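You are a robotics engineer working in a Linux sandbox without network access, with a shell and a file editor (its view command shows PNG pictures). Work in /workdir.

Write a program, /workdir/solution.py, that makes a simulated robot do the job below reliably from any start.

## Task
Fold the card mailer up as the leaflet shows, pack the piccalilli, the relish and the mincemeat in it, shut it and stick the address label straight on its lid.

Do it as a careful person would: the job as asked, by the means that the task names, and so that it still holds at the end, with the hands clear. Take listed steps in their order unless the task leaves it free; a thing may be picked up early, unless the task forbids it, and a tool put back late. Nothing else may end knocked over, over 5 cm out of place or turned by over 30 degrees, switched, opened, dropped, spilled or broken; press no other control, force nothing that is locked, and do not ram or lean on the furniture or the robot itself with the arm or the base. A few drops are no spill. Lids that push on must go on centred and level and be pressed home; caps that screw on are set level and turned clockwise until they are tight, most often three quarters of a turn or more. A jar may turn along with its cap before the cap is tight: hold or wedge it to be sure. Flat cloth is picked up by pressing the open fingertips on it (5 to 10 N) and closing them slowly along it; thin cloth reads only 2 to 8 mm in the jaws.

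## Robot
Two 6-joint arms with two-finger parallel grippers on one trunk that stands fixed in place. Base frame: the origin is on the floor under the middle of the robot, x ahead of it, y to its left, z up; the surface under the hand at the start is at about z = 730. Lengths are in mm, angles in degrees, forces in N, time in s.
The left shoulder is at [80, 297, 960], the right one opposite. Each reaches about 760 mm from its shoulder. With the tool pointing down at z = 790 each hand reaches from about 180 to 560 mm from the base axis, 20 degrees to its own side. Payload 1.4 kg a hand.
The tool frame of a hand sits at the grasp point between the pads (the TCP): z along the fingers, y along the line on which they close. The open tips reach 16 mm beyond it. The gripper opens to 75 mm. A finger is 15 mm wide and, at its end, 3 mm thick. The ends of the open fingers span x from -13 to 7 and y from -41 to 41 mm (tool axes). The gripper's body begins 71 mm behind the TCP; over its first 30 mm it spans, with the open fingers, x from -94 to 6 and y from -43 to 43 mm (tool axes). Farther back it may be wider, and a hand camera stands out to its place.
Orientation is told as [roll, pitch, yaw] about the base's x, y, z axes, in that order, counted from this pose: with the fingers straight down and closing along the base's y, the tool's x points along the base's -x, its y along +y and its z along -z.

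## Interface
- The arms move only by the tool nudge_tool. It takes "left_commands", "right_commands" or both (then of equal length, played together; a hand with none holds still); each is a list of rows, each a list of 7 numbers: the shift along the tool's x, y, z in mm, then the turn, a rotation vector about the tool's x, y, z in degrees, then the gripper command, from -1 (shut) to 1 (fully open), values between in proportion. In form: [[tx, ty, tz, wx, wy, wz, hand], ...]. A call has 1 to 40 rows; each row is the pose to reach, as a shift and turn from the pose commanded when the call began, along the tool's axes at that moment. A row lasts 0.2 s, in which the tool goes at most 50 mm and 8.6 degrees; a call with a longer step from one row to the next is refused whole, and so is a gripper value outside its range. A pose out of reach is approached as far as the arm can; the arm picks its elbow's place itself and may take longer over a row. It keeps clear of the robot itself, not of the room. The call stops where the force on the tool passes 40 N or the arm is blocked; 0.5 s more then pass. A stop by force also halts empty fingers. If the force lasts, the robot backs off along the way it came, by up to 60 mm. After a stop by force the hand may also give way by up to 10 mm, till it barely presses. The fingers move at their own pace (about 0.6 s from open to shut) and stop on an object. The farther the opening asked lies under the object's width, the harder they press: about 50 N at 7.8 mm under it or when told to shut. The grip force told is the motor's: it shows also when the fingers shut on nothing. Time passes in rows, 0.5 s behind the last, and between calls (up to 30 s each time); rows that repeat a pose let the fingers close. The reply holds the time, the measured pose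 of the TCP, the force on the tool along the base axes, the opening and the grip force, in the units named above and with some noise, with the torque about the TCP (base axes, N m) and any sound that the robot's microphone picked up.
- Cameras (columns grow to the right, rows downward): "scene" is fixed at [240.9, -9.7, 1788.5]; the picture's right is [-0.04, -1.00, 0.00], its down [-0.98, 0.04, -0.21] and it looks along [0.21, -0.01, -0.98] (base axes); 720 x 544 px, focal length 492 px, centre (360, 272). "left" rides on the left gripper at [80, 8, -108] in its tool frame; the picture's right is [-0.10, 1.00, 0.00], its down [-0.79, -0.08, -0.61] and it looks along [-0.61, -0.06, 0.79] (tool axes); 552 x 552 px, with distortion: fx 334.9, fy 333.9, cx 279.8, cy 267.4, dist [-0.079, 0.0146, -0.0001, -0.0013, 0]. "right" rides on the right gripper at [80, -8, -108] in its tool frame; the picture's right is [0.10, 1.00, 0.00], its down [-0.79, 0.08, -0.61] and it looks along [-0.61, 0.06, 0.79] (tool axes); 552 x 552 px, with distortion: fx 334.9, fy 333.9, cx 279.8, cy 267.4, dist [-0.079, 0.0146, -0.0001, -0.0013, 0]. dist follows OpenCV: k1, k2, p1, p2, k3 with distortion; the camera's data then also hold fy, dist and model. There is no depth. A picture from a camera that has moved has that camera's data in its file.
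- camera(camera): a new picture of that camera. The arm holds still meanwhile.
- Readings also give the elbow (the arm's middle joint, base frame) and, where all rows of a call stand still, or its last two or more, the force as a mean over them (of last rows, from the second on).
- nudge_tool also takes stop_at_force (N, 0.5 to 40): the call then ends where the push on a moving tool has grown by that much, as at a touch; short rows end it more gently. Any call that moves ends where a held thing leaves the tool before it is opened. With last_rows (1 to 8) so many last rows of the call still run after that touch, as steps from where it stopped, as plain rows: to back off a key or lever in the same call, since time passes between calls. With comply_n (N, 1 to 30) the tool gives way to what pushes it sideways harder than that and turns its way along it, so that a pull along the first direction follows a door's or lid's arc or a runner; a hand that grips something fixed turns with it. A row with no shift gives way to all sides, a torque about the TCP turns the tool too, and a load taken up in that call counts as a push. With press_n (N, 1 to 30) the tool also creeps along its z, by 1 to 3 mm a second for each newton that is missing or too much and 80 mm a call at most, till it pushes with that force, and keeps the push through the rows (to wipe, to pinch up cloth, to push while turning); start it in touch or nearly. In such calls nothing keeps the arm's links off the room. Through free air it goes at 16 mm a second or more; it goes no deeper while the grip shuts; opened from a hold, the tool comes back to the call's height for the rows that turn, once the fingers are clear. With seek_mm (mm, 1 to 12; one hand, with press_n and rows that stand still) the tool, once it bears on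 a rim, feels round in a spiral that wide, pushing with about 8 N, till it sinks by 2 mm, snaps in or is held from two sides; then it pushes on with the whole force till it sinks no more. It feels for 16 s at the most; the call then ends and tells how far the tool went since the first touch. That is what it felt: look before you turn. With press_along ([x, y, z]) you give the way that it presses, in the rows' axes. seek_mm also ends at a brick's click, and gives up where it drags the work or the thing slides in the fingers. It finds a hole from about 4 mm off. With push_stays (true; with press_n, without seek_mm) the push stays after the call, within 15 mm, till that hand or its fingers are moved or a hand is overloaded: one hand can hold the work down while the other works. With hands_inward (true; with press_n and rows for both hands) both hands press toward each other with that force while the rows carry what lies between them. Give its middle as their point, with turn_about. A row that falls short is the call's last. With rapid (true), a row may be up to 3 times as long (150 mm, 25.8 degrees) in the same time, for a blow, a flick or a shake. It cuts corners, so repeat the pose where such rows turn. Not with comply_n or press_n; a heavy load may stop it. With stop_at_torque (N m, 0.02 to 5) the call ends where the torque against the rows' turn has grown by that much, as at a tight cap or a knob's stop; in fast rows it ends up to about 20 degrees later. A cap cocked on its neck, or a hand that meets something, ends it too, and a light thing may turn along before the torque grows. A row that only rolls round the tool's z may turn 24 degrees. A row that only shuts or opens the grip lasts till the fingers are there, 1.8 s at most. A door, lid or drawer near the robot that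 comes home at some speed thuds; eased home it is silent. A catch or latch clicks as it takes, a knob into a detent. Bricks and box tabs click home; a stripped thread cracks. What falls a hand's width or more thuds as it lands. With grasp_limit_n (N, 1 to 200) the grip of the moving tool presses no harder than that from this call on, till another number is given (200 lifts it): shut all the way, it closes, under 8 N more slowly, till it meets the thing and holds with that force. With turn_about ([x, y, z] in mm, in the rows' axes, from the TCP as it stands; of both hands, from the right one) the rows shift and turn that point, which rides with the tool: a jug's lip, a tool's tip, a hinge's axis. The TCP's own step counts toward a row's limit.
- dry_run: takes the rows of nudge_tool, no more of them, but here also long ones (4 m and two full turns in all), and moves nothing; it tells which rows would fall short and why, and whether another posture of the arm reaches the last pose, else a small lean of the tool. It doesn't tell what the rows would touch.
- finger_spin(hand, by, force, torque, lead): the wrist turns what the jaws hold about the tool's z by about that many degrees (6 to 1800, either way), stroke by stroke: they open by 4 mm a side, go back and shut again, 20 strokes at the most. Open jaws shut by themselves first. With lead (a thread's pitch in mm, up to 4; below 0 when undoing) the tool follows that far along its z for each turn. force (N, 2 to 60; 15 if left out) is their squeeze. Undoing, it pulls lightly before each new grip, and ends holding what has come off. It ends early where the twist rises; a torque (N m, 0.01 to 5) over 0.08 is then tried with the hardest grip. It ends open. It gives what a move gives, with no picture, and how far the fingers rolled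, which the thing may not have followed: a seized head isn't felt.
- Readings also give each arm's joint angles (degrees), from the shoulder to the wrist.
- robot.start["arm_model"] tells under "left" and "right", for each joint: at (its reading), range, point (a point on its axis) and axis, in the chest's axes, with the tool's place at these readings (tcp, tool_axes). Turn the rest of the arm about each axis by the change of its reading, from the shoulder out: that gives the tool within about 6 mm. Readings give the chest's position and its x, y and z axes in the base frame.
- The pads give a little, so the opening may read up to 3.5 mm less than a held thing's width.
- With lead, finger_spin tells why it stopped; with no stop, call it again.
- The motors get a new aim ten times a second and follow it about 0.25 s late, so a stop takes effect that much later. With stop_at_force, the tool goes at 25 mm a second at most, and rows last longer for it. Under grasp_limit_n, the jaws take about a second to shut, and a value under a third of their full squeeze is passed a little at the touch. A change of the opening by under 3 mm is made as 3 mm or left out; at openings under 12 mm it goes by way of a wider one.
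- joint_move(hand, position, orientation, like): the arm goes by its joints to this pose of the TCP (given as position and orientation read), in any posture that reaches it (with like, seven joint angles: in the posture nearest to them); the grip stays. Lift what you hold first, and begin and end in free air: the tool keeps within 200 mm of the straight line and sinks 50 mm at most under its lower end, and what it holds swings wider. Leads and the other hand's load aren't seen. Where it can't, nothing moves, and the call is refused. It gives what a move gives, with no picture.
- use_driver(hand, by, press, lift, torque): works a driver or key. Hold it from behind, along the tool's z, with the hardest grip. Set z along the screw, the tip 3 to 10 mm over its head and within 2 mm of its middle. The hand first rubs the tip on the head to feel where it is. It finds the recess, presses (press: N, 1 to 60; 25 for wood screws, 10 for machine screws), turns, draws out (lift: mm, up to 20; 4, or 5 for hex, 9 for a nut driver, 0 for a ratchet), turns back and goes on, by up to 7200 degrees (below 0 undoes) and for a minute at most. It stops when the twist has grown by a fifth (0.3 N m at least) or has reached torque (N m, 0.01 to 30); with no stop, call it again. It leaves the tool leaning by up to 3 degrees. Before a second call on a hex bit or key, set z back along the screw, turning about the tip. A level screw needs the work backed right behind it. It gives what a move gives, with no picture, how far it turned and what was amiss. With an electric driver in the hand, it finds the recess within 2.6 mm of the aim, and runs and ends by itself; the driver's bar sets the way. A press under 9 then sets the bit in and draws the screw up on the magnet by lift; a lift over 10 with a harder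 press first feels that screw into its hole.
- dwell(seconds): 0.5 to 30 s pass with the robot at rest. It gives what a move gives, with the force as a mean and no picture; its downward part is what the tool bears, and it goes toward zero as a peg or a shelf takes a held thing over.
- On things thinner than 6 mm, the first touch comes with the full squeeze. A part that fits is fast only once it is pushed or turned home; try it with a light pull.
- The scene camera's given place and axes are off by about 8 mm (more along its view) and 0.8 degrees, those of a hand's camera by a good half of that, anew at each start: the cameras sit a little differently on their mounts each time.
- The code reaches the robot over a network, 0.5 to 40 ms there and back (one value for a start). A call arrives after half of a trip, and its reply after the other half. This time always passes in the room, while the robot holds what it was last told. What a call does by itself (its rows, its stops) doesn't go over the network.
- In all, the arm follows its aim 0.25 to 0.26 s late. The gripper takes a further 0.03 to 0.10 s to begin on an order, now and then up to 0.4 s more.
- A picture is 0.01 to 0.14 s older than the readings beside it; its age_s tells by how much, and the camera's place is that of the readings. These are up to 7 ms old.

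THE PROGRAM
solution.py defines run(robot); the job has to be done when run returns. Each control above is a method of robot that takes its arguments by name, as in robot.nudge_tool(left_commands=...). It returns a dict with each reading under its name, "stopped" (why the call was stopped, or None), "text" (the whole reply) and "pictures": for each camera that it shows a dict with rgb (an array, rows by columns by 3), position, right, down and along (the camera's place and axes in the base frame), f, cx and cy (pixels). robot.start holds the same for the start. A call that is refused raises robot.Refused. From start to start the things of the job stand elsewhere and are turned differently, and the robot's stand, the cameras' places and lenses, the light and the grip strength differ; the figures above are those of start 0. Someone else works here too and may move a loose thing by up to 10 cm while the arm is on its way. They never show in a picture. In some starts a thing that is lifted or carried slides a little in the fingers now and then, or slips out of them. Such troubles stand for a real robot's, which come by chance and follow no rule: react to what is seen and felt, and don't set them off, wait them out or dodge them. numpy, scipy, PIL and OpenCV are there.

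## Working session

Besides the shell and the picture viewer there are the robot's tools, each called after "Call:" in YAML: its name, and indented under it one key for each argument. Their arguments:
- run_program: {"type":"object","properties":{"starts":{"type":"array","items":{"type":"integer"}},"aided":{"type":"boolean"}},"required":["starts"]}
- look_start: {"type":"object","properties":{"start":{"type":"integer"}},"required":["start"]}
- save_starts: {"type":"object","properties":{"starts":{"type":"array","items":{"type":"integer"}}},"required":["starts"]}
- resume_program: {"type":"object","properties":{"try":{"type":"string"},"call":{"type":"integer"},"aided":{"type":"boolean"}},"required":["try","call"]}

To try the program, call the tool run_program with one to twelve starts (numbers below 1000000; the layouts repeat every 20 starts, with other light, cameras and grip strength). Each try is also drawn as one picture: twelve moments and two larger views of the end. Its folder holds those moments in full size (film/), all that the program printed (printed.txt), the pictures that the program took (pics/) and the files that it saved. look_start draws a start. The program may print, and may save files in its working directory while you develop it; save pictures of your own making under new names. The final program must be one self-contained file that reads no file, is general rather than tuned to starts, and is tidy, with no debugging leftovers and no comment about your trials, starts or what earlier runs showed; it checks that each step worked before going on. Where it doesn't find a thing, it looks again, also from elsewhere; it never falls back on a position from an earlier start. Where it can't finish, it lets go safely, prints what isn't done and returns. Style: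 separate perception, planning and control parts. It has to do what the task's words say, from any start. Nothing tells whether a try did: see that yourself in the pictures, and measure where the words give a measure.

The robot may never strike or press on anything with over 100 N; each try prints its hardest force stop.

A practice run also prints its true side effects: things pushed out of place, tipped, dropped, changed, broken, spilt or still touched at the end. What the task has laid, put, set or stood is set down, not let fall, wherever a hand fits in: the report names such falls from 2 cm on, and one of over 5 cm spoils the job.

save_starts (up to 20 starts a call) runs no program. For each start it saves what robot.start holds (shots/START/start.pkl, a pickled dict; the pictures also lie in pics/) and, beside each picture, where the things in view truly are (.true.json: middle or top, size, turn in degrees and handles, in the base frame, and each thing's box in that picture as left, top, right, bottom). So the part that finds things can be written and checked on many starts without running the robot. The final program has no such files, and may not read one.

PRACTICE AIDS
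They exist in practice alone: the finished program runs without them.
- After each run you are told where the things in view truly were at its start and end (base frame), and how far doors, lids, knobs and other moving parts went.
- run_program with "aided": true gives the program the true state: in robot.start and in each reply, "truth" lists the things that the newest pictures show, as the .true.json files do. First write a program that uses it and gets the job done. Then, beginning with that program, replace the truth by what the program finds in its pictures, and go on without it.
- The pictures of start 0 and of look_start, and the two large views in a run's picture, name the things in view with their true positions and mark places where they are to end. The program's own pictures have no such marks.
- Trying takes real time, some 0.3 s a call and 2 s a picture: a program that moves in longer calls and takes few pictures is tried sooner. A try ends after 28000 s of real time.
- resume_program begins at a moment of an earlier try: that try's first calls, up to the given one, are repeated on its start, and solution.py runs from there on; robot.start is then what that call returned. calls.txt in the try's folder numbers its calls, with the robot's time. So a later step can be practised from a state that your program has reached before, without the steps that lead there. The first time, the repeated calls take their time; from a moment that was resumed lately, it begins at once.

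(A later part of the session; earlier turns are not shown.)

```bash
cd /workdir; cat src/e_job.py
```

```text
# ======================================================================
# The job
# ======================================================================

class Bench:
    """What is known of the things on the table, and the looks and moves that all steps share."""

    def __init__(self, robot):
        self.rig = Rig(robot)
        self.left, self.right = self.rig.left, self.rig.right
        self.mailer = self.board = self.feeder = self.label = self.grip_offset = self.carried = None
        self.last_step = self.last_roll = None
        self.jars, self.dropped, self.idle, self.tries = {}, set(), {self.left, self.right}, Counter()

    # ------------------------------------------------------------------ looking

    def park(self, *arms):
        self.rig.play({arm: by_joints(arm, arm.wanted, park_pose(arm)) for arm in arms})

    def spot_blank(self):
        """Roughly where the flat blank lies, by the fixed camera or else by those of the hands."""
        def search(view):
            return find_blank(view, CARD_Z, (370, -50), 280, np.arange(-30, 30.1, 2))

        found = [search(self.rig.look_at_scene())]
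        for arm in (self.left, self.right):
            if max(score for _, score in found) < 0.35:
                self.rig.travel(arm, viewpoint(vec(400, -50, CARD_Z), 420, -60 * arm.side, 55))
                found.append(search(self.rig.look(arm)))
                self.park(arm)
        blank, score = max(found, key=lambda f: f[1])
        trace_note("blank", [f[1] for f in found])
        if score < 0.15:
            raise Trouble("the flat mailer is nowhere to be seen")
        return blank

    def sight_blank(self, arm, blank):
        """Takes pictures of the blank from many sides for the hand's calibration."""
        views = []
        arm.cal.forget()
        arm.wanted = arm.pose
        for tool in survey_poses(arm, blank):
            self.rig.travel(arm, tool)
            views.append(self.rig.look(arm))
            arm.cal.add(views[-1], arm.q, arm.lead, blank)
        ends = [finger_tip(views, arm.cal.given_mount, end) for end in Calibration.FINGER_ENDS]
        if all(end is not None for end in ends):
            arm.cal.ends = (views[0], np.array(ends))
        self.park(arm)

    def survey(self):
        """Finds the blank, and learns from it where the hands and their cameras truly are."""
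        arms = (self.left, self.right)
        self.park(*arms)
        for _ in range(3):
            blank = self.spot_blank()
            for arm in arms:
                self.sight_blank(arm, blank)
            if not all(arm.cal.sightings for arm in arms):
                continue
            blank = calibrate([arm.cal for arm in arms], blank)
            for arm in arms:
                arm.wanted = arm.pose
            trace_note("agreeing", [arm.cal.agreeing(blank) for arm in arms])
            if all(arm.cal.agreeing(blank) >= 9 for arm in arms):
                self.mailer = Mailer(blank)
                return
        raise Trouble("the pictures of the flat mailer do not agree")

    def look_down(self, arm, aim, distance, headings=range(-90, 91, 15)):
        self.go(arm, view_from_above(arm, aim, distance, self.room(), headings), 75)
        self.idle.add(arm)
        return self.rig.look(arm)

    def look_round(self, spots):
        return [self.look_down(self.nearer_arm(spot), spot, 400) for spot in spots]

    def look_everywhere(self):
        return self.look_round(apply(self.board.frame, [(x, y, 0) for y in (-400, -180, 400, 200, 0) for x in (-120, 150)]))

    def explore(self):
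        """Finds the board, the label and the jars."""
        views = self.look_round([self.mailer.point("base", x, y, 0) for y in (-320, 320) for x in (0, 190)])
        self.board = find_board(views, self.mailer.place)
        if not (self.see_label(views) or self.see_label(self.look_everywhere())):
            raise Trouble("the label is nowhere to be seen")
        for name in JARS:
            self.see_jar(views, name)
        for name in set(JARS) - set(self.jars):
            self.locate(name)

    def see_label(self, views):
        label = find_label(views, FEEDER_Z)
        if label is not None:
            self.label, self.feeder = label, Block(label, (-8, 113), (-60, 58), (BOARD_Z - FEEDER_Z, 0))
        return label is not None

    def see_jar(self, views, name, fallen=False, worst=np.inf, beyond=0.0):
        """Notes where a jar is, and whether it is packed there, if the pictures show it well enough and beyond this
        distance from where it was; returns the misfit."""
        jar, misfit = find_jar(views, name, self.board, self.feeder, self.mailer, fallen)
        if misfit < worst and not (beyond and np.linalg.norm((jar - self.jars[name])[:3, 3]) < beyond):
            within = inverse(self.mailer.place) @ jar
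            contents = {other: spot for other, spot in self.mailer.contents.items() if other != name}
            self.jars[name] = jar
            if all(is_locked(self.mailer, side) for side in SIDES) and well_packed(name, within):
                contents[name] = within[:2, 3]
                del self.jars[name]
            self.mailer = self.mailer.filled(contents)
        return misfit

    def locate(self, name):
        """Looks for a jar where it was last seen, else everywhere; and from two more sides if it does not stand plainly."""
        def close_look(*headings):
            place = apply(self.jars[name], JAR_GRIP)
            return self.look_down(self.nearer_arm(place), place, 300, *headings)

        views = [close_look()] if name in self.jars else []
        misfit = self.see_jar(views, name)
        if misfit == np.inf and self.see_jar(self.look_everywhere(), name) == np.inf:
            raise Trouble(f"the {name} is nowhere to be seen")
        if name in self.jars and (misfit > 5 or name in self.dropped):
            views += [close_look(range(-120, -29, 15)), close_look(range(15, 121, 15))]
            self.see_jar(views, name, fallen=self.tries[self.last_step] < 8)

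    def watch(self, arms):
        """Pictures of the mailer from these hands."""
        goals = {arm: watch_pose(arm, self.mailer) for arm in arms}
        for arm in sorted(goals, key=lambda arm: -self.elbow_room(arm, goals[arm])):
            if np.linalg.norm(untwist(inverse(arm.wanted) @ goals[arm])) > 25:
                self.go(arm, goals[arm], 75)
            self.idle.add(arm)
        return [self.rig.look(arm) for arm in arms]

    def observe(self, expected=None, arms=None):
        """Sees how the mailer lies, and whether its creases have the angles expected."""
        before = self.mailer.moved(flat_pose(*self.mailer.place[:2, 3], yaw_of(self.mailer.place), CARD_Z))
        self.mailer = before.bent(expected or {})
        for _ in range(3):
            views = self.watch(arms or (self.left, self.right))
            if self.see_mailer(views, before):
                break
        else:
            raise Trouble("the mailer cannot be made out")
        for name in list(self.jars):
            self.see_jar(views, name, worst=5, beyond=50)

    def see_mailer(self, views, before):
        fit = MailerFit(views, self.board)
        found = fit.find([self.mailer, before.moved(self.mailer.place)])
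        plain = fit.agreement(found) > 0.6
        trace_fit(fit.agreement(found))
        self.mailer = found if plain else self.mailer.moved(found.place)
        return plain

    # ------------------------------------------------------------------ moving and holding

    def things(self):
        """Points on the loose jars, the label's feeder and the leaflet behind the board."""
        points = [apply(jar, JAR_POINTS) for jar in self.jars.values()] + [np.zeros((0, 3))]
        if self.board is not None:
            foot = self.board.frame @ pose(turn(Y, 30), (self.board.half[0] + 26) * X)
            points.append(Block(foot, (0, 10), (-230, 230), (0, 290)).edges(20))
        if self.feeder is not None:
            points.append(self.feeder.edges(12))
        return np.vstack(points)

    def room(self):
        return Room([self.mailer], self.things())

    def nearer_arm(self, point):
        return self.left if point[1] > -60 else self.right

    def stance(self, arm):
        return Stance(arm, arm.straining(arm.wanted, arm.push), arm.opening)

    def elbow_room(self, arm, *tools):
        return arms_margin(arm, np.array(tools), 75.0, self.stance(self.rig.other(arm))).min()

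    def make_room(self, arm, *tools):
        """Stows the other arm if it stands idle in the way."""
        if self.rig.other(arm) in self.idle and self.elbow_room(arm, *tools) < 12:
            self.stow(self.rig.other(arm))

    def go(self, arm, goal, width, load=0.0):
        """Moves a hand through free air; a load is the radius of what it holds."""
        goal = off_platform(goal, width, 18)
        self.idle.discard(arm)
        self.make_room(arm, goal)
        for _ in range(3):
            path = plan_route(arm, goal, width, self.room(), self.stance(self.rig.other(arm)), load)
            arm.opening, arm.trim = arm.opening if load else width, np.zeros(6)
            if self.rig.play({arm: path}, rest=1) or np.linalg.norm(untwist(inverse(arm.wanted) @ goal)) < 12:
                arm.unsure |= np.linalg.norm(arm.lag / arm.FRICTION) > 5.5
                return
            self.rig.move(arm, shifted(arm.wanted, vec(12, 8 * arm.side, 12)))
        raise Trouble(f"the {arm.hand} hand is held up on its way")

    def stow(self, arm):
        self.go(arm, park_pose(arm), arm.opening)
        self.idle.add(arm)

    def stroke(self, arm, touches, turns=ANY_WAY, **ways):
        return Stroke(arm, touches, turns, self.things(), **ways)

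    def plan_hold(self, strokes, holds):
        """The pose of the hand that holds the mailer down, and the poses of the other hand's strokes beside it."""
        holder = self.rig.other(strokes[0].arm)
        holder.tip = fingertip(0, 0)
        room = Room([touch.mailer for stroke in strokes for touch in stroke.touches], self.things())
        best = (np.inf, None, None)
        for hold, cost in holding_poses(holder, holds, room):
            if cost < best[0]:
                stance = Stance(holder, holder.straining(hold, -holds.force * Z), holds.width)
                paths, costs = zip(*(stroke.best(stance) for stroke in strokes))
                best = min(best, (cost + sum(costs), hold, paths), key=lambda plan: plan[0])
        if best[1] is None:
            raise Trouble("there is no room for both hands at the mailer")
        trace_plan(holder, best[0], [best[1]], *best[2])
        return best[1:]

    def hold(self, arm, tool, force, width=0.0):
        arm.tip = fingertip(0, 0)
        self.go(arm, shifted(tool, 22 * Z), width)
        self.rig.drive(arm, [shifted(tool, 4 * Z), tool, tool], [0 * Z, -Z, -force * Z])
        trace(self, arm, "hold")

    def let_go(self, arm, away=25 * Z):
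        arm.trim = np.zeros(6)
        self.rig.drive(arm, [arm.wanted, shifted(arm.wanted, away)], [0 * Z, 0 * Z], rest=0)

    def reach(self, arm, touches, tools, step=12.0):
        """Moves a finger through these touches."""
        arm.tip, arm.opening = fingertip(touches[-1].width, touches[-1].finger, touches[-1].depth), touches[-1].width
        self.rig.drive(arm, tools, [t.push for t in touches], step)

    def sweep(self, arm, touches, tools, step=9.0):
        """Pushes a panel through these touches, as hard as it takes to keep to the way."""
        for touch, tool in zip(touches, tools):
            self.reach(arm, [touch], [tool], step)
            trace(self, arm, " s")
            if np.linalg.norm(arm.miss) > 2:
                arm.insist()

    def set_crease(self, arm, seconds):
        """Holds a fold for a while, so that it springs back less."""
        self.rig.drive(arm, [arm.wanted], [arm.push])
        self.rig.note(self.rig.robot.dwell(seconds=seconds))
        trace(self, arm, "set")

    def back_off(self, arm, tools, step=18.0):
        """Leaves the work through these poses, shunning the platform; upward, if that way is barred."""
        arm.trim = np.zeros(6)
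        tools = [off_platform(tool, arm.opening, 24) for tool in tools]
        if not self.rig.drive(arm, tools, np.zeros((len(tools), 3)), step, rest=0):
            self.rig.move(arm, shifted(arm.wanted, vec(10, 0, max(tools[-1][2, 3] - arm.wanted[2, 3], 10))))

    def release(self, arm, width, back):
        """Opens the fingers, wider than what they hold in any case, and draws them back."""
        self.rig.grip(arm, min(max(width, round(arm.width) + 14), 75), rows=1, grasp_limit_n=200)
        self.back_off(arm, [drawn_back(arm.wanted, back / 2), drawn_back(arm.wanted, back)])

    # ------------------------------------------------------------------ moving the mailer

    def push_blank(self):
        """Pushes the flat blank away by its front edge, with the open fingertips lightly on the board."""
        mailer = self.mailer
        arm, by = self.nearer_arm(mailer.place[:3, 3]), (NEAREST_X + 10 - mailer.place[0, 3]) * X
        arm.tip = vec(-8, 0, 16)
        tools = np.array([mailer.place @ pose(axes, vec(-114, 0, -THICK) - axes @ arm.tip)
                          for axes in postures([0], range(0, 51, 5), [180])])
        tool = tools[(strain(arm, tools, 70.0, self.room()) + 0.1 * lean_of(tools[:, :3, :3])).argmin()]
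        trace_plan(arm, strain(arm, tools, 70.0, self.room()).min(), [tool])
        self.go(arm, shifted(tool, vec(8, 0, 18)), 70)
        self.rig.drive(arm, [shifted(tool, 8 * Z), tool, shifted(tool, by + 10 * X)], [0 * Z, -3 * Z, 2 * X - 3 * Z], 6, rest=3)
        trace(self, arm, "pushed")
        self.let_go(arm, vec(-8, 0, 3))
        self.let_go(arm)
        self.mailer = mailer.moved(shifted(mailer.place, by))
        self.observe()

    def take_wall(self, arm, tool):
        """Grips a wall; the front wall comes upright thereby."""
        mailer = self.mailer
        arm.tip = fingertip(0, 0)
        astride = shifted(tool, mailer.direction("base", -X) * 24 * math.cos(math.radians(mailer.angles["front wall"])))
        self.go(arm, drawn_back(astride, 55), 28 if mailer.contents else 56)
        self.rig.drive(arm, [astride], [0 * Z])
        self.rig.move(arm, tool, width=20, step=4)
        self.rig.grip(arm, 0, grasp_limit_n=32)
        along = unit(np.cross(Z, tool[:3, 1]))
        self.mailer, self.grip_offset = mailer.bent({"front wall": 90}), along * (arm.miss @ along)
        trace(self, arm, "took")

    def drift(self, holder):
        """How far the mailer has gone from its place with the hand that grips it."""
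        return (holder.miss - self.grip_offset) * (1, 1, 0)

    def carry(self, arm, place, force=0.0):
        """Moves the mailer, which this hand holds, to a place."""
        tool = place @ inverse(self.mailer.place) @ arm.wanted
        self.make_room(arm, tool)
        self.rig.drive(arm, [tool], [-force * Z], step=8, swing=2)
< truncated lines 306-601 >
...] = None, pose(None, (*self.rig.last_stop(arm)[:2], BOARD_Z))
            self.dropped.add(name)
            raise Trouble(f"the {name} is not in the hand")

    def set_jar_down(self, arm, place):
        self.rig.drive(arm, [place], [-3 * Z], 8, rest=3)
        trace(self, arm, "set")
        self.rig.grip(arm, 52, grasp_limit_n=200)
        self.carried = None
        self.back_off(arm, [shifted(place, 40 * Z), drawn_back(shifted(place, 40 * Z), 30)])

    def move_aside(self, name):
        self.locate(name)
        self.stand_elsewhere(name)

    def stand_elsewhere(self, name):
        arm = self.nearer_arm(self.jars[name][:3, 3])
        goal = free_spot(arm, self.jars[name], self.board, self.places(), self.things())
        pick, place, cost = self.jar_moves(arm, name, goal)
        if not np.isfinite(cost):
            raise Trouble(f"the {name} is out of reach")
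        place = place @ pose(None, -self.take_jar(arm, name, pick))
        self.go(arm, shifted(place, 16 * Z), 42, 33)
        self.check_held(arm, name)
        self.set_jar_down(arm, place)
        self.jars[name] = goal
        self.idle.add(arm)
        self.see_jar([self.rig.look(arm)], name)

    def pack(self, name):
        self.locate(name)
        if name not in self.jars:
            return
        rig, arm, mailer = self.rig, self.nearer_arm(self.jars[name][:3, 3]), self.mailer
        goal = mailer.place @ pose(None, (*JAR_SLOTS[name], 0))
        pick, place, cost = self.jar_moves(arm, name, goal)
        if cost > 60 or self.jars[name][2, 2] < 0.7 or over_edge(self.board, self.jars[name][:3, 3]):
            return self.stand_elsewhere(name)
        self.make_room(arm, place, shifted(place, OVER_WALL))
        place = place @ pose(None, -self.take_jar(arm, name, pick))
        beside = shifted(place, mailer.direction("base", Y) * (arm.side * 140 - JAR_SLOTS[name][1]))
        if abs(apply(inverse(mailer.place), arm.at)[1]) > 200:
            self.go(arm, shifted(beside, 24 * Z), 42, 33)
            self.check_held(arm, name)
            rig.move(arm, shifted(beside, OVER_WALL), shifted(place, OVER_WALL))
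        else:
            self.go(arm, shifted(place, OVER_WALL), 42, 33)
        rig.settle(arm)
        self.check_held(arm, name)
        rig.creep(arm, [shifted(place, height * Z) for height in (76, 60, 45, 28, 12)])
        self.check_held(arm, name)
        self.set_jar_down(arm, place)
        self.jars[name], view = goal, rig.look(arm)
        for each in [name, *mailer.contents]:
            self.see_jar([view], each, worst=12)
        self.observe()

    # ------------------------------------------------------------------ shutting

    def twist(self, arm, tools):
        """Grips a flap, folds it through these poses, and lets it go half way back."""
        rig = self.rig
        arm.tip = fingertip(0, 0)
        self.go(arm, drawn_back(tools[0], 45), 48)
        rig.move(arm, tools[0], step=12)
        rig.settle(arm, 2)
        rig.grip(arm, 0)
        trace(self, arm, "gripped")
        rig.drive(arm, tools[1:], np.zeros((len(tools) - 1, 3)), rest=4)
        trace(self, arm, "twisted")
        self.back_off(arm, tools[-2:1:-1])
        self.release(arm, 30, 45)
        trace(self, arm, "off")

    def fold_wing(self, side):
        arm, name = self.rig.arms[side], side + " lid wing"
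        holder = self.rig.other(arm)
        there = self.mailer.moved(packing_place(self.board, -42) if side == "left" else SHUTTING_PLACE)
        strokes = [self.stroke(arm, *wing_plough(there, side), upright=0, turning=6)]
        if there.angles[name] < 40:
            shapes = [there.bent({name: angle}) for angle in np.linspace(max(there.angles[name], 16), 114, 6)]
            strokes.append(Twist(arm, name, there, shapes, self.things()))
        paths = self.bring(holder, there, strokes, ["front", "side"], 14)
        self.carry(holder, there.place, 14)
        self.observe(arms=[arm])
        tools, *twisting = [[self.mailer.frames["lid"] @ inverse(there.frames["lid"]) @ tool for tool in path] for path in paths]
        if twisting:
            self.twist(arm, *twisting)
            self.mailer = self.mailer.bent({name: 58})
        self.go(arm, drawn_back(tools[0], 15), 36)
        self.sweep(arm, strokes[0].touches, tools)
        self.rig.move(arm, shifted(tools[-1], self.mailer.direction("lid", -4 * Z)), width=22, rest=4)
        self.set_crease(arm, 3)
        self.rig.move(arm, shifted(arm.wanted, self.mailer.direction("lid", 15 * Z)), width=70, step=5, rest=1)
        self.release(arm, 70, 85)
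        trace(self, arm, "off")
        self.put_down(holder)
        self.observe({name: 90})

    def fold_tuck(self):
        arm, holder, mailer = self.right, self.left, self.mailer
        shapes = [mailer.bent({"lid": lid, "tuck flap": tuck})
                  for lid, tuck in np.linspace((mailer.angles["lid"], max(mailer.angles["tuck flap"], 16)), (-42, 108), 6)]
        hold, (tools,) = self.plan_hold([Twist(arm, "tuck flap", mailer, shapes, self.things())], by_rim(mailer, "left", 14))
        self.hold(holder, hold, 14)
        self.twist(arm, tools)
        self.let_go(holder)
        self.observe({"tuck flap": 57})

    def open_lid(self):
        """Swings a lid back that has not gone in."""
        arm, holder, touches = self.right, self.left, opening_stroke(self.mailer, -1)
        hold, (tools,) = self.plan_hold([self.stroke(arm, touches, turning=30)], by_rim(self.mailer, "left", 16))
        self.go(arm, drawn_back(tools[0], 50), 60)
        self.hold(holder, hold, 16)
        self.sweep(arm, touches, tools)
        self.set_crease(arm, 3)
        self.back_off(arm, tools[-2:-5:-1] + [drawn_back(tools[-4], 55)])
        self.let_go(holder)
        self.observe({"lid": -20})

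    def shut(self):
        arm, holder, mailer = self.right, self.left, self.mailer
        stroke = self.stroke(arm, *shutting_stroke(mailer, -20, 1), turning=22)
        hold, (tools,) = self.plan_hold([stroke], by_rim(mailer, "left", 16))
        touches, last, across = stroke.touches, -len(SHUTTING), mailer.direction("base", Y)
        self.go(arm, shifted(tools[0], 30 * Z), 36)
        self.hold(holder, hold, 16)
        self.reach(arm, touches[:1], tools[:1])
        self.rig.settle(arm, 2)
        for touch, tool in zip(touches[1:last], tools[1:last]):
            self.sweep(arm, [touch], [shifted(tool, across * np.clip((arm.at - touch.point) @ across, -8, 8))])
        for touch, tool in zip(touches[last:], tools[last:]):
            self.reach(arm, [touch], [tool], 6)
            trace(self, arm, " down")
        self.rig.drive(arm, tools[-1:], [-14 * Z], rest=4)
        self.set_crease(arm, 5)
        self.let_go(arm)
        self.let_go(holder)
        self.observe({"lid": 90, "tuck flap": 90})

    # ------------------------------------------------------------------ the label

    def take_label(self):
        rig, arm = self.rig, self.right
        if not (self.see_label([self.look_down(arm, self.label[:3, 3], 230)]) or self.see_label(self.look_everywhere())):
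            raise Trouble("the label is not on its feeder")
        grasp, back = shifted(self.label @ LABEL_GRASP, 4 * Z), self.label[:3, :3] @ -heading(LABEL_HEADING)
        arm.tip = fingertip(0, 0)
        self.go(arm, shifted(grasp, 50 * back), 44)
        rig.settle(arm)
        rig.creep(arm, [shifted(grasp, far * back) for far in (30, 14, 0)])
        trace(self, arm, "at")
        rig.grip(arm, 0)
        rig.move(arm, shifted(grasp, vec(-5, 0, 45)), step=5)
        trace(self, arm, "got")

    def stick_label(self):
        """One hand lays the label on the lid; the other holds it there while the first draws out from under it."""
        rig, arm, helper, mailer = self.rig, self.right, self.left, self.mailer
        laid = mailer.place @ pose(None, LABEL_SPOT) @ inverse(LABEL_SLIDE) @ LABEL_GRASP
        axes = mailer.place[:3, :3] @ tool_axes(-70, 25, -70)
        presses = [pose(axes, apply(mailer.place, LABEL_SPOT + (x, y, 2)) - axes @ fingertip(0, 0))
                   for x, y in ((18, 25), (0, 0), (-18, -28), (18, -28), (-18, 28))]
        self.take_label()
        self.go(arm, shifted(laid, 50 * Z), 0, 40)
        rig.settle(arm)
        self.see_held_label(self.watch([helper]))
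        rig.move(arm, shifted(laid, 5 * Z), step=4)
        rig.grip(arm, 8)
        self.hold(helper, presses[0], 8)
        rig.move(arm, shifted(arm.wanted, mailer.direction("base", 6 * Z - 40 * heading(30))), step=3)
        self.stow(arm)
        for tool in presses[1:]:
            rig.drive(helper, [helper.wanted, shifted(helper.wanted, 10 * Z), shifted(tool, 10 * Z), tool, tool],
                      [0 * Z] * 4 + [-10 * Z], rest=3)
        self.let_go(helper)
        self.observe()
        top = mailer.point("base", *LABEL_SPOT)
        label = find_label(self.watch([helper]) + [self.look_down(arm, top, 260)], top[2])
        if label is None:
            raise Trouble("the label is not on the lid")
        self.label = label
        trace_note("label", untwist(inverse(self.mailer.place) @ label).round(1))

    def see_held_label(self, views):
        if white_share(views[0], self.right.pose @ LABEL_IN_HAND, self.mailer) < 0.35:
            raise Trouble("the label is not in the hand")

    # ------------------------------------------------------------------ the order of the steps

    def wall_steps(self):
        """The steps that raise the front and back walls."""
        mailer, tries, place = self.mailer, self.tries, work_place(self.board, self.mailer)
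        front, back = mailer.angles["front wall"], mailer.angles["back wall"]
        deeper = tries["fold the back wall"] < 3 and not (tries["lean the back wall"] or tries["fold the right ears"])
        steps = [(f"move the {name} aside", back < 25 and in_the_way(jar[:3, 3], self.places()), self.move_aside, name)
                 for name, jar in self.jars.items()]
        return steps + [
            ("push the blank", front < 6 and mailer.place[0, 3] < NEAREST_X, self.push_blank),
            ("raise the front edge", front < 6, self.raise_front_edge),
            ("raise the lid", back < 25, self.raise_lid),
            ("fold the front wall", front < (62 if back < 62 else 50), self.fold_front_wall),
            ("draw the blank", back < 62 and astray(mailer.place, place, 1 + tries["draw the blank"] / 3), self.draw_mailer, place),
            ("fold the back wall", back < (86 if deeper else 58), self.fold_back_wall)]

    def side_steps(self):
        """The steps that close the tray's sides. A rolled wall whose tab has not clicked is pressed home again."""
        mailer, back = self.mailer, self.mailer.angles["back wall"]
        rolls = {side: self.tries[f"fold the {side} wall"] for side in ("right", "left")}
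        loose = [side for side in rolls if not is_locked(mailer, side)]
        silent = [side for side in rolls if side not in loose and self.last_roll == (side, self.rig.clicks) and rolls[side] < 4]
        righted = self.last_step == "right the back wall"
        upright_lid = len(loose) < 2 and not silent and abs(mailer.angles["lid"]) <= 15
        crowded = back > 85 and not self.tries["fold the right ears"] and self.tries["lean the back wall"] < 3
        steps = [("lean the back wall", crowded, self.lean_back, -36, {"back wall": 76})]
        steps += [(f"fold the {side} ears", self.open_ears(side), self.fold_ears, side) for side in loose]
        steps += [("right the back wall", back < 76 if righted else back < 87 or silent and loose, self.right_back_wall),
                  ("lean the lid back", upright_lid and self.jars, self.lean_back, -60, {"lid": -28})]
        return steps + [(f"fold the {side} wall", True, self.fold_side, side) for side in silent + sorted(loose, key=rolls.get)]

    def steps(self):
        """What is still to be done, in its order: the name and the action of each step."""
        mailer, angle, packing = self.mailer, self.mailer.angles, packing_place(self.board)
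        shut = angle["lid"] > 82
        steps = self.wall_steps() + self.side_steps()
        steps += [("open the lid again", not shut and angle["lid"] > 15 and not is_tucked(mailer), self.open_lid),
                  ("put the tray in place", self.jars and astray(mailer.place, packing, 3), self.draw_mailer, packing)]
        steps += [(f"pack the {name}", name not in mailer.contents, self.pack, name) for name in JARS]
        steps += [(f"fold the {side} wing", not shut and angle[side + " lid wing"] < 80, self.fold_wing, side) for side in SIDES]
        steps += [("fold the tuck flap", not shut and angle["tuck flap"] < 44, self.fold_tuck),
                  ("shut the lid", not shut, self.shut),
                  ("stick the label on", np.linalg.norm((self.label - mailer.place)[:2, 3]) > 100, self.stick_label)]
        return [(name, partial(*action)) for name, needed, *action in steps if needed]

    def retreat(self):
        """Puts back a jar that is being carried, lets go of the card and takes both hands off it."""
        for arm in {self.left, self.right} - self.idle:
            try:
                if self.carried and self.carried[0] is arm:
                    pick = self.carried[1]
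                    self.rig.move(arm, shifted(arm.wanted, 40 * Z), shifted(pick, 70 * Z), shifted(pick, 16 * Z))
                    self.set_jar_down(arm, pick)
                else:
                    self.back_off(arm, [arm.wanted])
                    self.release(arm, 0, 45)
            except Exception as trouble:
                print(f"Could not draw back: {trouble}.")

    def work(self):
        """Does the first step that is still to be done, and again, till none is left or one keeps failing."""
        unsure = False
        while self.steps():
            name, action = self.steps()[0]
            self.tries[name] += 1
            if self.tries[name] > 12:
                return
            try:
                if unsure:
                    unsure = False
                    self.observe()
                else:
                    trace_step(self, name)
                    self.last_step = name
                    action()
            except Exception as trouble:
                trace_error(trouble)
                print(f"Could not {name}: {trouble}.")
                self.retreat()
                unsure = True

    def withdraw(self):
        for arm in (self.left, self.right):
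            try:
                self.stow(arm)
            except Exception as trouble:
                print(f"Could not stow a hand: {trouble}.")


def run(robot):
    job = Job(robot)
    try:
        job.survey()
        job.explore()
    except Exception as trouble:
        print(f"Nothing is done: {trouble}.")
        return
    job.work()
    job.withdraw()
    left = [name for name, _ in job.steps()]
    print("Not done: " + "; ".join(left) + "." if left else "The mailer is folded, packed, shut and labelled.")
```

```bash
cd /workdir; sed -n 300,605p src/e_job.py
```

```text
    def carry(self, arm, place, force=0.0):
        """Moves the mailer, which this hand holds, to a place."""
        tool = place @ inverse(self.mailer.place) @ arm.wanted
        self.make_room(arm, tool)
        self.rig.drive(arm, [tool], [-force * Z], step=8, swing=2)
        self.mailer = self.mailer.moved(place)
        trace(self, arm, "carry")

    def grips(self, arm, there, walls, force):
        """Ways of holding the mailer by a wall at a new place, priced for taking it where it is."""
        holds = by_walls(there, arm.hand, walls, force)
        here = self.mailer.place @ inverse(there.place) @ holds.tools
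        return holds._replace(prices=holds.prices + strain(arm, here, holds.width, Room([there.moved(self.mailer.place)], self.things())))

    def bring(self, holder, there, strokes, walls, force):
        """Takes the mailer by a wall to where these strokes are to be made; returns the poses for them."""
        hold, paths = self.plan_hold(strokes, self.grips(holder, there, walls, force))
        self.take_wall(holder, self.mailer.place @ inverse(there.place) @ hold)
        self.carry(holder, there.place)
        return paths

    def put_down(self, arm):
        """Lets go of a wall, once the hand no longer strains against it."""
        drift, arm.trim = self.drift(arm), np.zeros(6)
        self.rig.move(arm, shifted(arm.wanted, drift))
        self.mailer = self.mailer.moved(shifted(self.mailer.place, drift))
        self.release(arm, 28, 55)

    def draw_mailer(self, place):
        """Draws the mailer by a wall to a place that suits the arms."""
        there = self.mailer.bent({"front wall": 90}).moved(place)
        arm = self.nearer_arm(self.mailer.place[:3, 3])
        walls = ["front", "side"] if is_locked(there, arm.hand) else ["front"]
        for hold, cost in holding_poses(arm, self.grips(arm, there, walls, 0), Room([there], self.things()), 1):
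            trace_plan(arm, cost, [hold])
            self.take_wall(arm, self.mailer.place @ inverse(there.place) @ hold)
            self.carry(arm, there.place)
            arm.insist()
            self.carry(arm, there.place)
            self.put_down(arm)
        self.observe()


class Job(Bench):
    """The steps of the job. Each ends with a look at what it has done."""

    # ------------------------------------------------------------------ folding the tray

    def raise_front_edge(self):
        """Pinches the flat front wall between its edge and the floor, and rolls the hand to lift the edge."""
        rig, place, failed = self.rig, self.mailer.place, self.tries["raise the front edge"] - 1
        arm, y = edge_pinches((self.left, self.right), place, 26)[failed // 3]

        def tool(roll, x, z):
            return edge_pinch(arm, place, y, roll - 1.5 * (failed % 3), x, z)

        arm.tip = fingertip(75, arm.side)
        self.make_room(arm, tool(26, -37, 0))
        self.go(arm, tool(-2.5, -33, 25), 75)
        rig.move(arm, tool(-2.5, -33, 7), step=8)
        rig.settle(arm)
        rig.drive(arm, [tool(-2.5, -33, 0), tool(-3, -33, 0)], [0 * Z, -14 * Z], step=3)
        arm.tip = fingertip(67, arm.side)
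        rig.move(arm, tool(-3, -35, 0), width=67, push=-26 * Z)
        arm.tip = fingertip(65, arm.side)
        rig.move(arm, tool(-3, -37, 0), width=52, push=-26 * Z, grasp_limit_n=17, rest=5)
        trace(self, arm, "pinched")
        arm.tip = fingertip(arm.width, arm.side)
        rig.drive(arm, [tool(26, -37, 0)], [-26 * Z], swing=2)
        trace(self, arm, "rolled")
        rig.move(arm, tool(26, -35, 0), width=75, push=-14 * Z, grasp_limit_n=200)
        self.back_off(arm, [tool(26, -35, 0), tool(18, -35, 30)])
        self.observe({"front wall": 10})

    def raise_lid(self):
        """One hand presses the raised front edge down, which tips the lid up; the other goes under the lid."""
        arm, holder, mailer = self.right, self.left, self.mailer
        low, high = (tipped(mailer, angle).bent({"front wall": angle}) for angle in (5, mailer.angles["front wall"]))
        touches = [lid_touch(low, -1, 10, 0, (28, 3)), lid_touch(low, -1, 12, 0, (0, 3))]
        touches += back_wall_stroke(mailer, -1, (15, 30, 48, 66, 88))
        hold, (tools,) = self.plan_hold([self.stroke(arm, touches, turning=30)],
                                        pressing(mailer, "base", (-15, 5, 25), (0, 25, 50), 24))
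        press, _ = holding_poses(holder, pressing(high, "front wall", (-90,), (30,), 8), Room([high], self.things()), 1)[0]
        self.go(arm, shifted(tools[0], 12 * Z), 60)
        self.hold(holder, press, 8)
        self.reach(arm, touches[:2], tools[:2], 8)
        trace(self, arm, "under")
        self.let_go(holder)
        self.mailer = tipped(mailer, 5)
        self.hold(holder, hold, 24)
        self.mailer = mailer
        self.reach(arm, touches[2:], tools[2:])
        trace(self, arm, "raised")
        self.back_off(arm, tools[-2:2:-1] + [drawn_back(tools[3], 50)])
        self.let_go(holder)
        self.observe({"back wall": 45})

    def fold_front_wall(self):
        arm, holder, mailer = self.right, self.left, self.mailer
        touches = front_wall_stroke(mailer, -42, 1, 141)
        turns = gripping(mailer.direction("base", X), -Z, range(-32, 33, 8), (-5, -9))
        hold, (tools,) = self.plan_hold([self.stroke(arm, touches, turns, upright=0.008, turning=10)],
                                        pressing(mailer, "base", (12, 20), (25, 40, 55), 28))
        self.go(arm, shifted(tools[0], 25 * Z), 70)
        self.hold(holder, hold, 28)
        self.reach(arm, touches[:1], tools[:1], 8)
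        self.reach(arm, touches[1:2], tools[1:2], 6)
        self.reach(arm, touches[2:6], tools[2:6], 6)
        self.sweep(arm, touches[6:], tools[6:], 6)
        self.set_crease(arm, 10)
        self.back_off(arm, tools[-2:5:-1] + [shifted(tools[6], 40 * Z)])
        self.let_go(holder)
        self.observe({"front wall": 80})

    def fold_back_wall(self):
        arm, holder, mailer = self.right, self.left, self.mailer
        lifting = back_wall_stroke(mailer, -1, np.linspace(mailer.angles["back wall"] - 14, 125, 7))
        pushing = lid_push(mailer.bent({"back wall": 64}), (120, -62), min(151 + 3 * self.tries["fold the back wall"], 160))
        hold, (first, second) = self.plan_hold([self.stroke(arm, touches, turning=30) for touches in (lifting, pushing)],
                                               pressing(mailer, "left outer wall", (-20, 0), (160, 180), 28))
        self.go(arm, drawn_back(first[0], 50), 60)
        self.hold(holder, hold, 28)
        self.reach(arm, lifting[:4], first[:4])
        self.sweep(arm, lifting[4:], first[4:], 12)
        self.set_crease(arm, 4)
        self.back_off(arm, first[-2:1:-1] + [drawn_back(first[2], 55)])
        trace(self, arm, "off")
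        self.mailer = pushing[0].mailer
        self.go(arm, drawn_back(second[0], 40), 0)
        self.reach(arm, pushing[:1], second[:1])
        self.sweep(arm, pushing[1:-1], second[1:-1])
        arm.trim = np.zeros(6)
        for force in (8, 11, 14, *range(16, 24)):
            self.reach(arm, [pushing[-1]._replace(push=force * unit(pushing[-1].into - Z))], second[-1:])
            trace(self, arm, "deep")
            if arm.miss @ pushing[-1].into > 0:
                break
        self.back_off(arm, second[-2::-1] + [drawn_back(second[0], 40)])
        self.let_go(holder)
        self.observe({"back wall": 90, "left back ear": -18, "right back ear": -18})

    def open_ears(self, side):
        """The ears that stand out so far that the side wall would catch them; a back ear has to lie well in."""
        least = {"front": 60, "back": 83 if self.tries[f"fold the {side} ears"] < 4 else 60}
        flat = self.mailer.angles[side + " outer wall"] < 22
        return [end for end in least if flat and self.mailer.angles[f"{side} {end} ear"] < least[end]]

    def fold_ears(self, side):
        arm = self.rig.arms[side]
        holder, mailer = self.rig.other(arm), self.mailer
        ends = self.open_ears(side)
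        strokes = [ear_stroke(mailer, side, end, 155 if end == "back" else 150) for end in ends]
        holds = pressing(mailer, "base", (-20, 0, 20), holder.side * vec(0, 25, 50), 16)
        hold, paths = self.plan_hold([self.stroke(arm, touches) for touches in strokes], holds)
        self.hold(holder, hold, 16)
        for end, touches, tools in zip(ends, strokes, paths):
            self.go(arm, drawn_back(tools[0], 50), 44)
            self.reach(arm, touches[:1], tools[:1])
            self.reach(arm, touches[1:-2], tools[1:-2], 9)
            self.sweep(arm, touches[-2:], tools[-2:])
            self.set_crease(arm, 3)
            self.back_off(arm, tools[-2:-4:-1] + [drawn_back(tools[-3], 50)])
            trace(self, arm, "off")
            self.mailer = self.mailer.bent({f"{side} {end} ear": 88})
        self.let_go(holder)
        self.observe({f"{side} {end} ear": 85 for end in ends})

    def right_back_wall(self):
        """Pushes the back wall upright, so that its ears lie low enough for the side walls to go over them."""
        arm, holder, touches = self.right, self.left, lid_push(self.mailer, (135, -55), 98)
        hold, (tools,) = self.plan_hold([self.stroke(arm, touches)], pressing(self.mailer, "base", (-22, -8), (20, 45), 12))
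        self.hold(holder, hold, 12)
        self.go(arm, drawn_back(tools[0], 40), 0)
        self.reach(arm, touches[:1], tools[:1])
        self.sweep(arm, touches[1:], tools[1:])
        self.set_crease(arm, 4)
        self.back_off(arm, [tools[0], drawn_back(tools[0], 40)], 6)
        self.let_go(holder)
        self.observe({"back wall": 89})

    def side_strokes(self, side, mailer):
        arm = self.rig.arms[side]
        turns = gripping(mailer.direction("base", Y), -Z, range(-40, 41, 5), range(-56, 57, 4))
        return [self.stroke(arm, side_touches(mailer, side, -22, roll_steps(mailer, side)), turns, turning=22),
                self.stroke(arm, [wall_top_touch(mailer, side)])]

    def roll_side_wall(self, side, strokes, paths):
        """While the other hand holds the mailer, takes a side flap up, rolls it over the ears and presses it home."""
        arm = self.rig.arms[side]
        rig, holder, mailer, clicks = self.rig, self.rig.other(arm), self.mailer, self.rig.clicks
        (rolling, (top,)), (tools, (press,)) = (stroke.touches for stroke in strokes), paths
        if mailer.angles[side + " outer wall"] < 22:
            self.carry(holder, heeled(mailer, side, 8.5).place)
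        self.go(arm, drawn_back(tools[0], 55), rolling[0].width)
        self.reach(arm, rolling[:2], tools[:2])
        self.carry(holder, mailer.place, 4)
        drift = self.drift(holder)
        for touch, tool in zip(rolling[2:-1], tools[2:-1]):
            self.reach(arm, [touch], [shifted(tool, drift)], 8)
            trace(self, arm, " roll")
            if arm.width > touch.width + 8:
                raise Trouble("the flap is caught between the fingers")
            if np.linalg.norm(touch.push[:2]) > 1.5:
                arm.insist()
            else:
                arm.trim = arm.trim / 2
        arm.tip = fingertip(0, 0)
        self.lock_side_wall(arm, tools[-1], rolling[-1].width, clicks)
        self.release(arm, 30, 65)
        trace(self, arm, "released")
        self.mailer, press = rolled(self.mailer, side, 90, 180), shifted(press, self.drift(holder))
        self.go(arm, shifted(press, 12 * Z), top.width)
        rig.settle(arm)
        self.reach(arm, [top._replace(push=-2 * Z), top], [press] * 2, 6)
        trace(self, arm, "pressed")
        self.let_go(arm)

    def lock_side_wall(self, arm, tool, width, clicks):
        """Squeezes the rolled wall shut and strokes it downward, till its tab clicks into the floor."""
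        rig = self.rig
        for _ in range(3):
            pinch = shifted(tool, self.drift(rig.other(arm)))
            rig.move(arm, pinch, width=0, rest=5, grasp_limit_n=200)
            trace(self, arm, "squeeze")
            rig.grip(arm, width)
            if rig.clicks == clicks:
                rig.drive(arm, [shifted(pinch, 20 * Z), pinch] * 2, [3 * Z, -4 * Z] * 2, 5, rest=2)
                trace(self, arm, "rub")
            if rig.clicks > clicks:
                break

    def fold_side(self, side):
        """Folds a side wall while the other hand holds the mailer by the front wall, or by the other side wall."""
        arm, holder = self.rig.arms[side], self.rig.arms[other_side(side)]
        mailer, last = self.mailer.bent({"front wall": 90}), is_locked(self.mailer, holder.hand)
        place = packing_place(self.board) if last else work_place(self.board, mailer)
        there = mailer.moved(clear_of_jars(place, self.jars.values(), arm.side))
        strokes, self.last_roll = self.side_strokes(side, there), (side, self.rig.clicks)
        self.roll_side_wall(side, strokes, self.bring(holder, there, strokes, ["side" if last else "front"], 6))
        if last:
            self.go(arm, watch_pose(arm, self.mailer.moved(place)), 75)
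            self.idle.add(arm)
            self.carry(holder, place)
        self.put_down(holder)
        self.observe(side_angles(side, 90, 180))

    def lean_back(self, angle, expected):
        """Pushes the upright lid back, out of the hands' way. The back wall leans with it unless a side wall holds it."""
        arm, holder, touches = self.right, self.left, lid_back(self.mailer, angle)
        spots = ("base", (-22, -8), (20, 45)) if held_square(self.mailer) else ("left outer wall", (-20, 0), (160, 180))
        hold, (tools,) = self.plan_hold([self.stroke(arm, touches)], pressing(self.mailer, *spots, 14))
        self.hold(holder, hold, 14)
        self.go(arm, drawn_back(tools[0], 30), 0)
        self.sweep(arm, touches, tools)
        self.set_crease(arm, 2)
        self.back_off(arm, tools[-2:0:-1])
        self.let_go(holder)
        self.observe(expected)

    # ------------------------------------------------------------------ the jars

    def places(self):
        """Where the blank lies, and will lie while it is folded."""
        shapes = (self.mailer.bent(angles) for angles in ({}, {"back wall": 45}, {"front wall": 90, "back wall": 90}))
        return [self.mailer.place] + [work_place(self.board, shape) for shape in shapes]

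    def jar_moves(self, arm, name, goal):
        jar = self.jars.pop(name)
        room = self.room()
        self.jars[name] = jar
        pick, place, cost = jar_transfer(arm, jar, goal, room)
        trace_plan(arm, cost, [pick, place])
        return pick, place, cost

    def take_jar(self, arm, name, pick):
        """Grips a jar and lifts it a little; returns by how much it sits off the grasp point, in the tool's axes."""
        rig, planned = self.rig, self.jars[name]
        arm.tip = 0 * Z
        self.go(arm, drawn_back(pick, 65), 64)
        rig.settle(arm, 2)
        standing, view = planned[2, 2] > 0.7 and planned[2, 3] < CARD_Z + 20, rig.look(arm)
        lost = standing and self.see_jar([view], name, worst=25) == np.inf
        moved = apply(self.jars.get(name, planned), JAR_GRIP) - apply(planned, JAR_GRIP)
        sight = unit(planned[:3, 3] - view.pose[:3, 3])
        off = (moved - sight * (moved @ sight)) * (1, 1, 0)
        if lost or np.linalg.norm(moved) > 22 or np.linalg.norm(off) > 14:
            raise Trouble(f"the {name} is no longer where it was")
        pick = shifted(pick, off)
        rig.creep(arm, [drawn_back(pick, 40), drawn_back(pick, 18), pick])
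        rig.grip(arm, 0, grasp_limit_n=30)
        trace(self, arm, "gripped")
        off = -arm.miss @ pick[:3, :3] * (1, 0, 1)
        self.carried = (arm, pick)
        self.jars.pop(name, None)
        rig.move(arm, shifted(pick, (BOARD_Z + 18 - min(planned[2, 3], BOARD_Z)) * Z), step=8)
        self.check_held(arm, name)
        return off

    def check_held(self, arm, name):
        if arm.width < 30:
            self.carried, self.jars[name] = None, pose(None, (*self.rig.last_stop(arm)[:2], BOARD_Z))
            self.dropped.add(name)
            raise Trouble(f"the {name} is not in the hand")

    def set_jar_down(self, arm, place):
```

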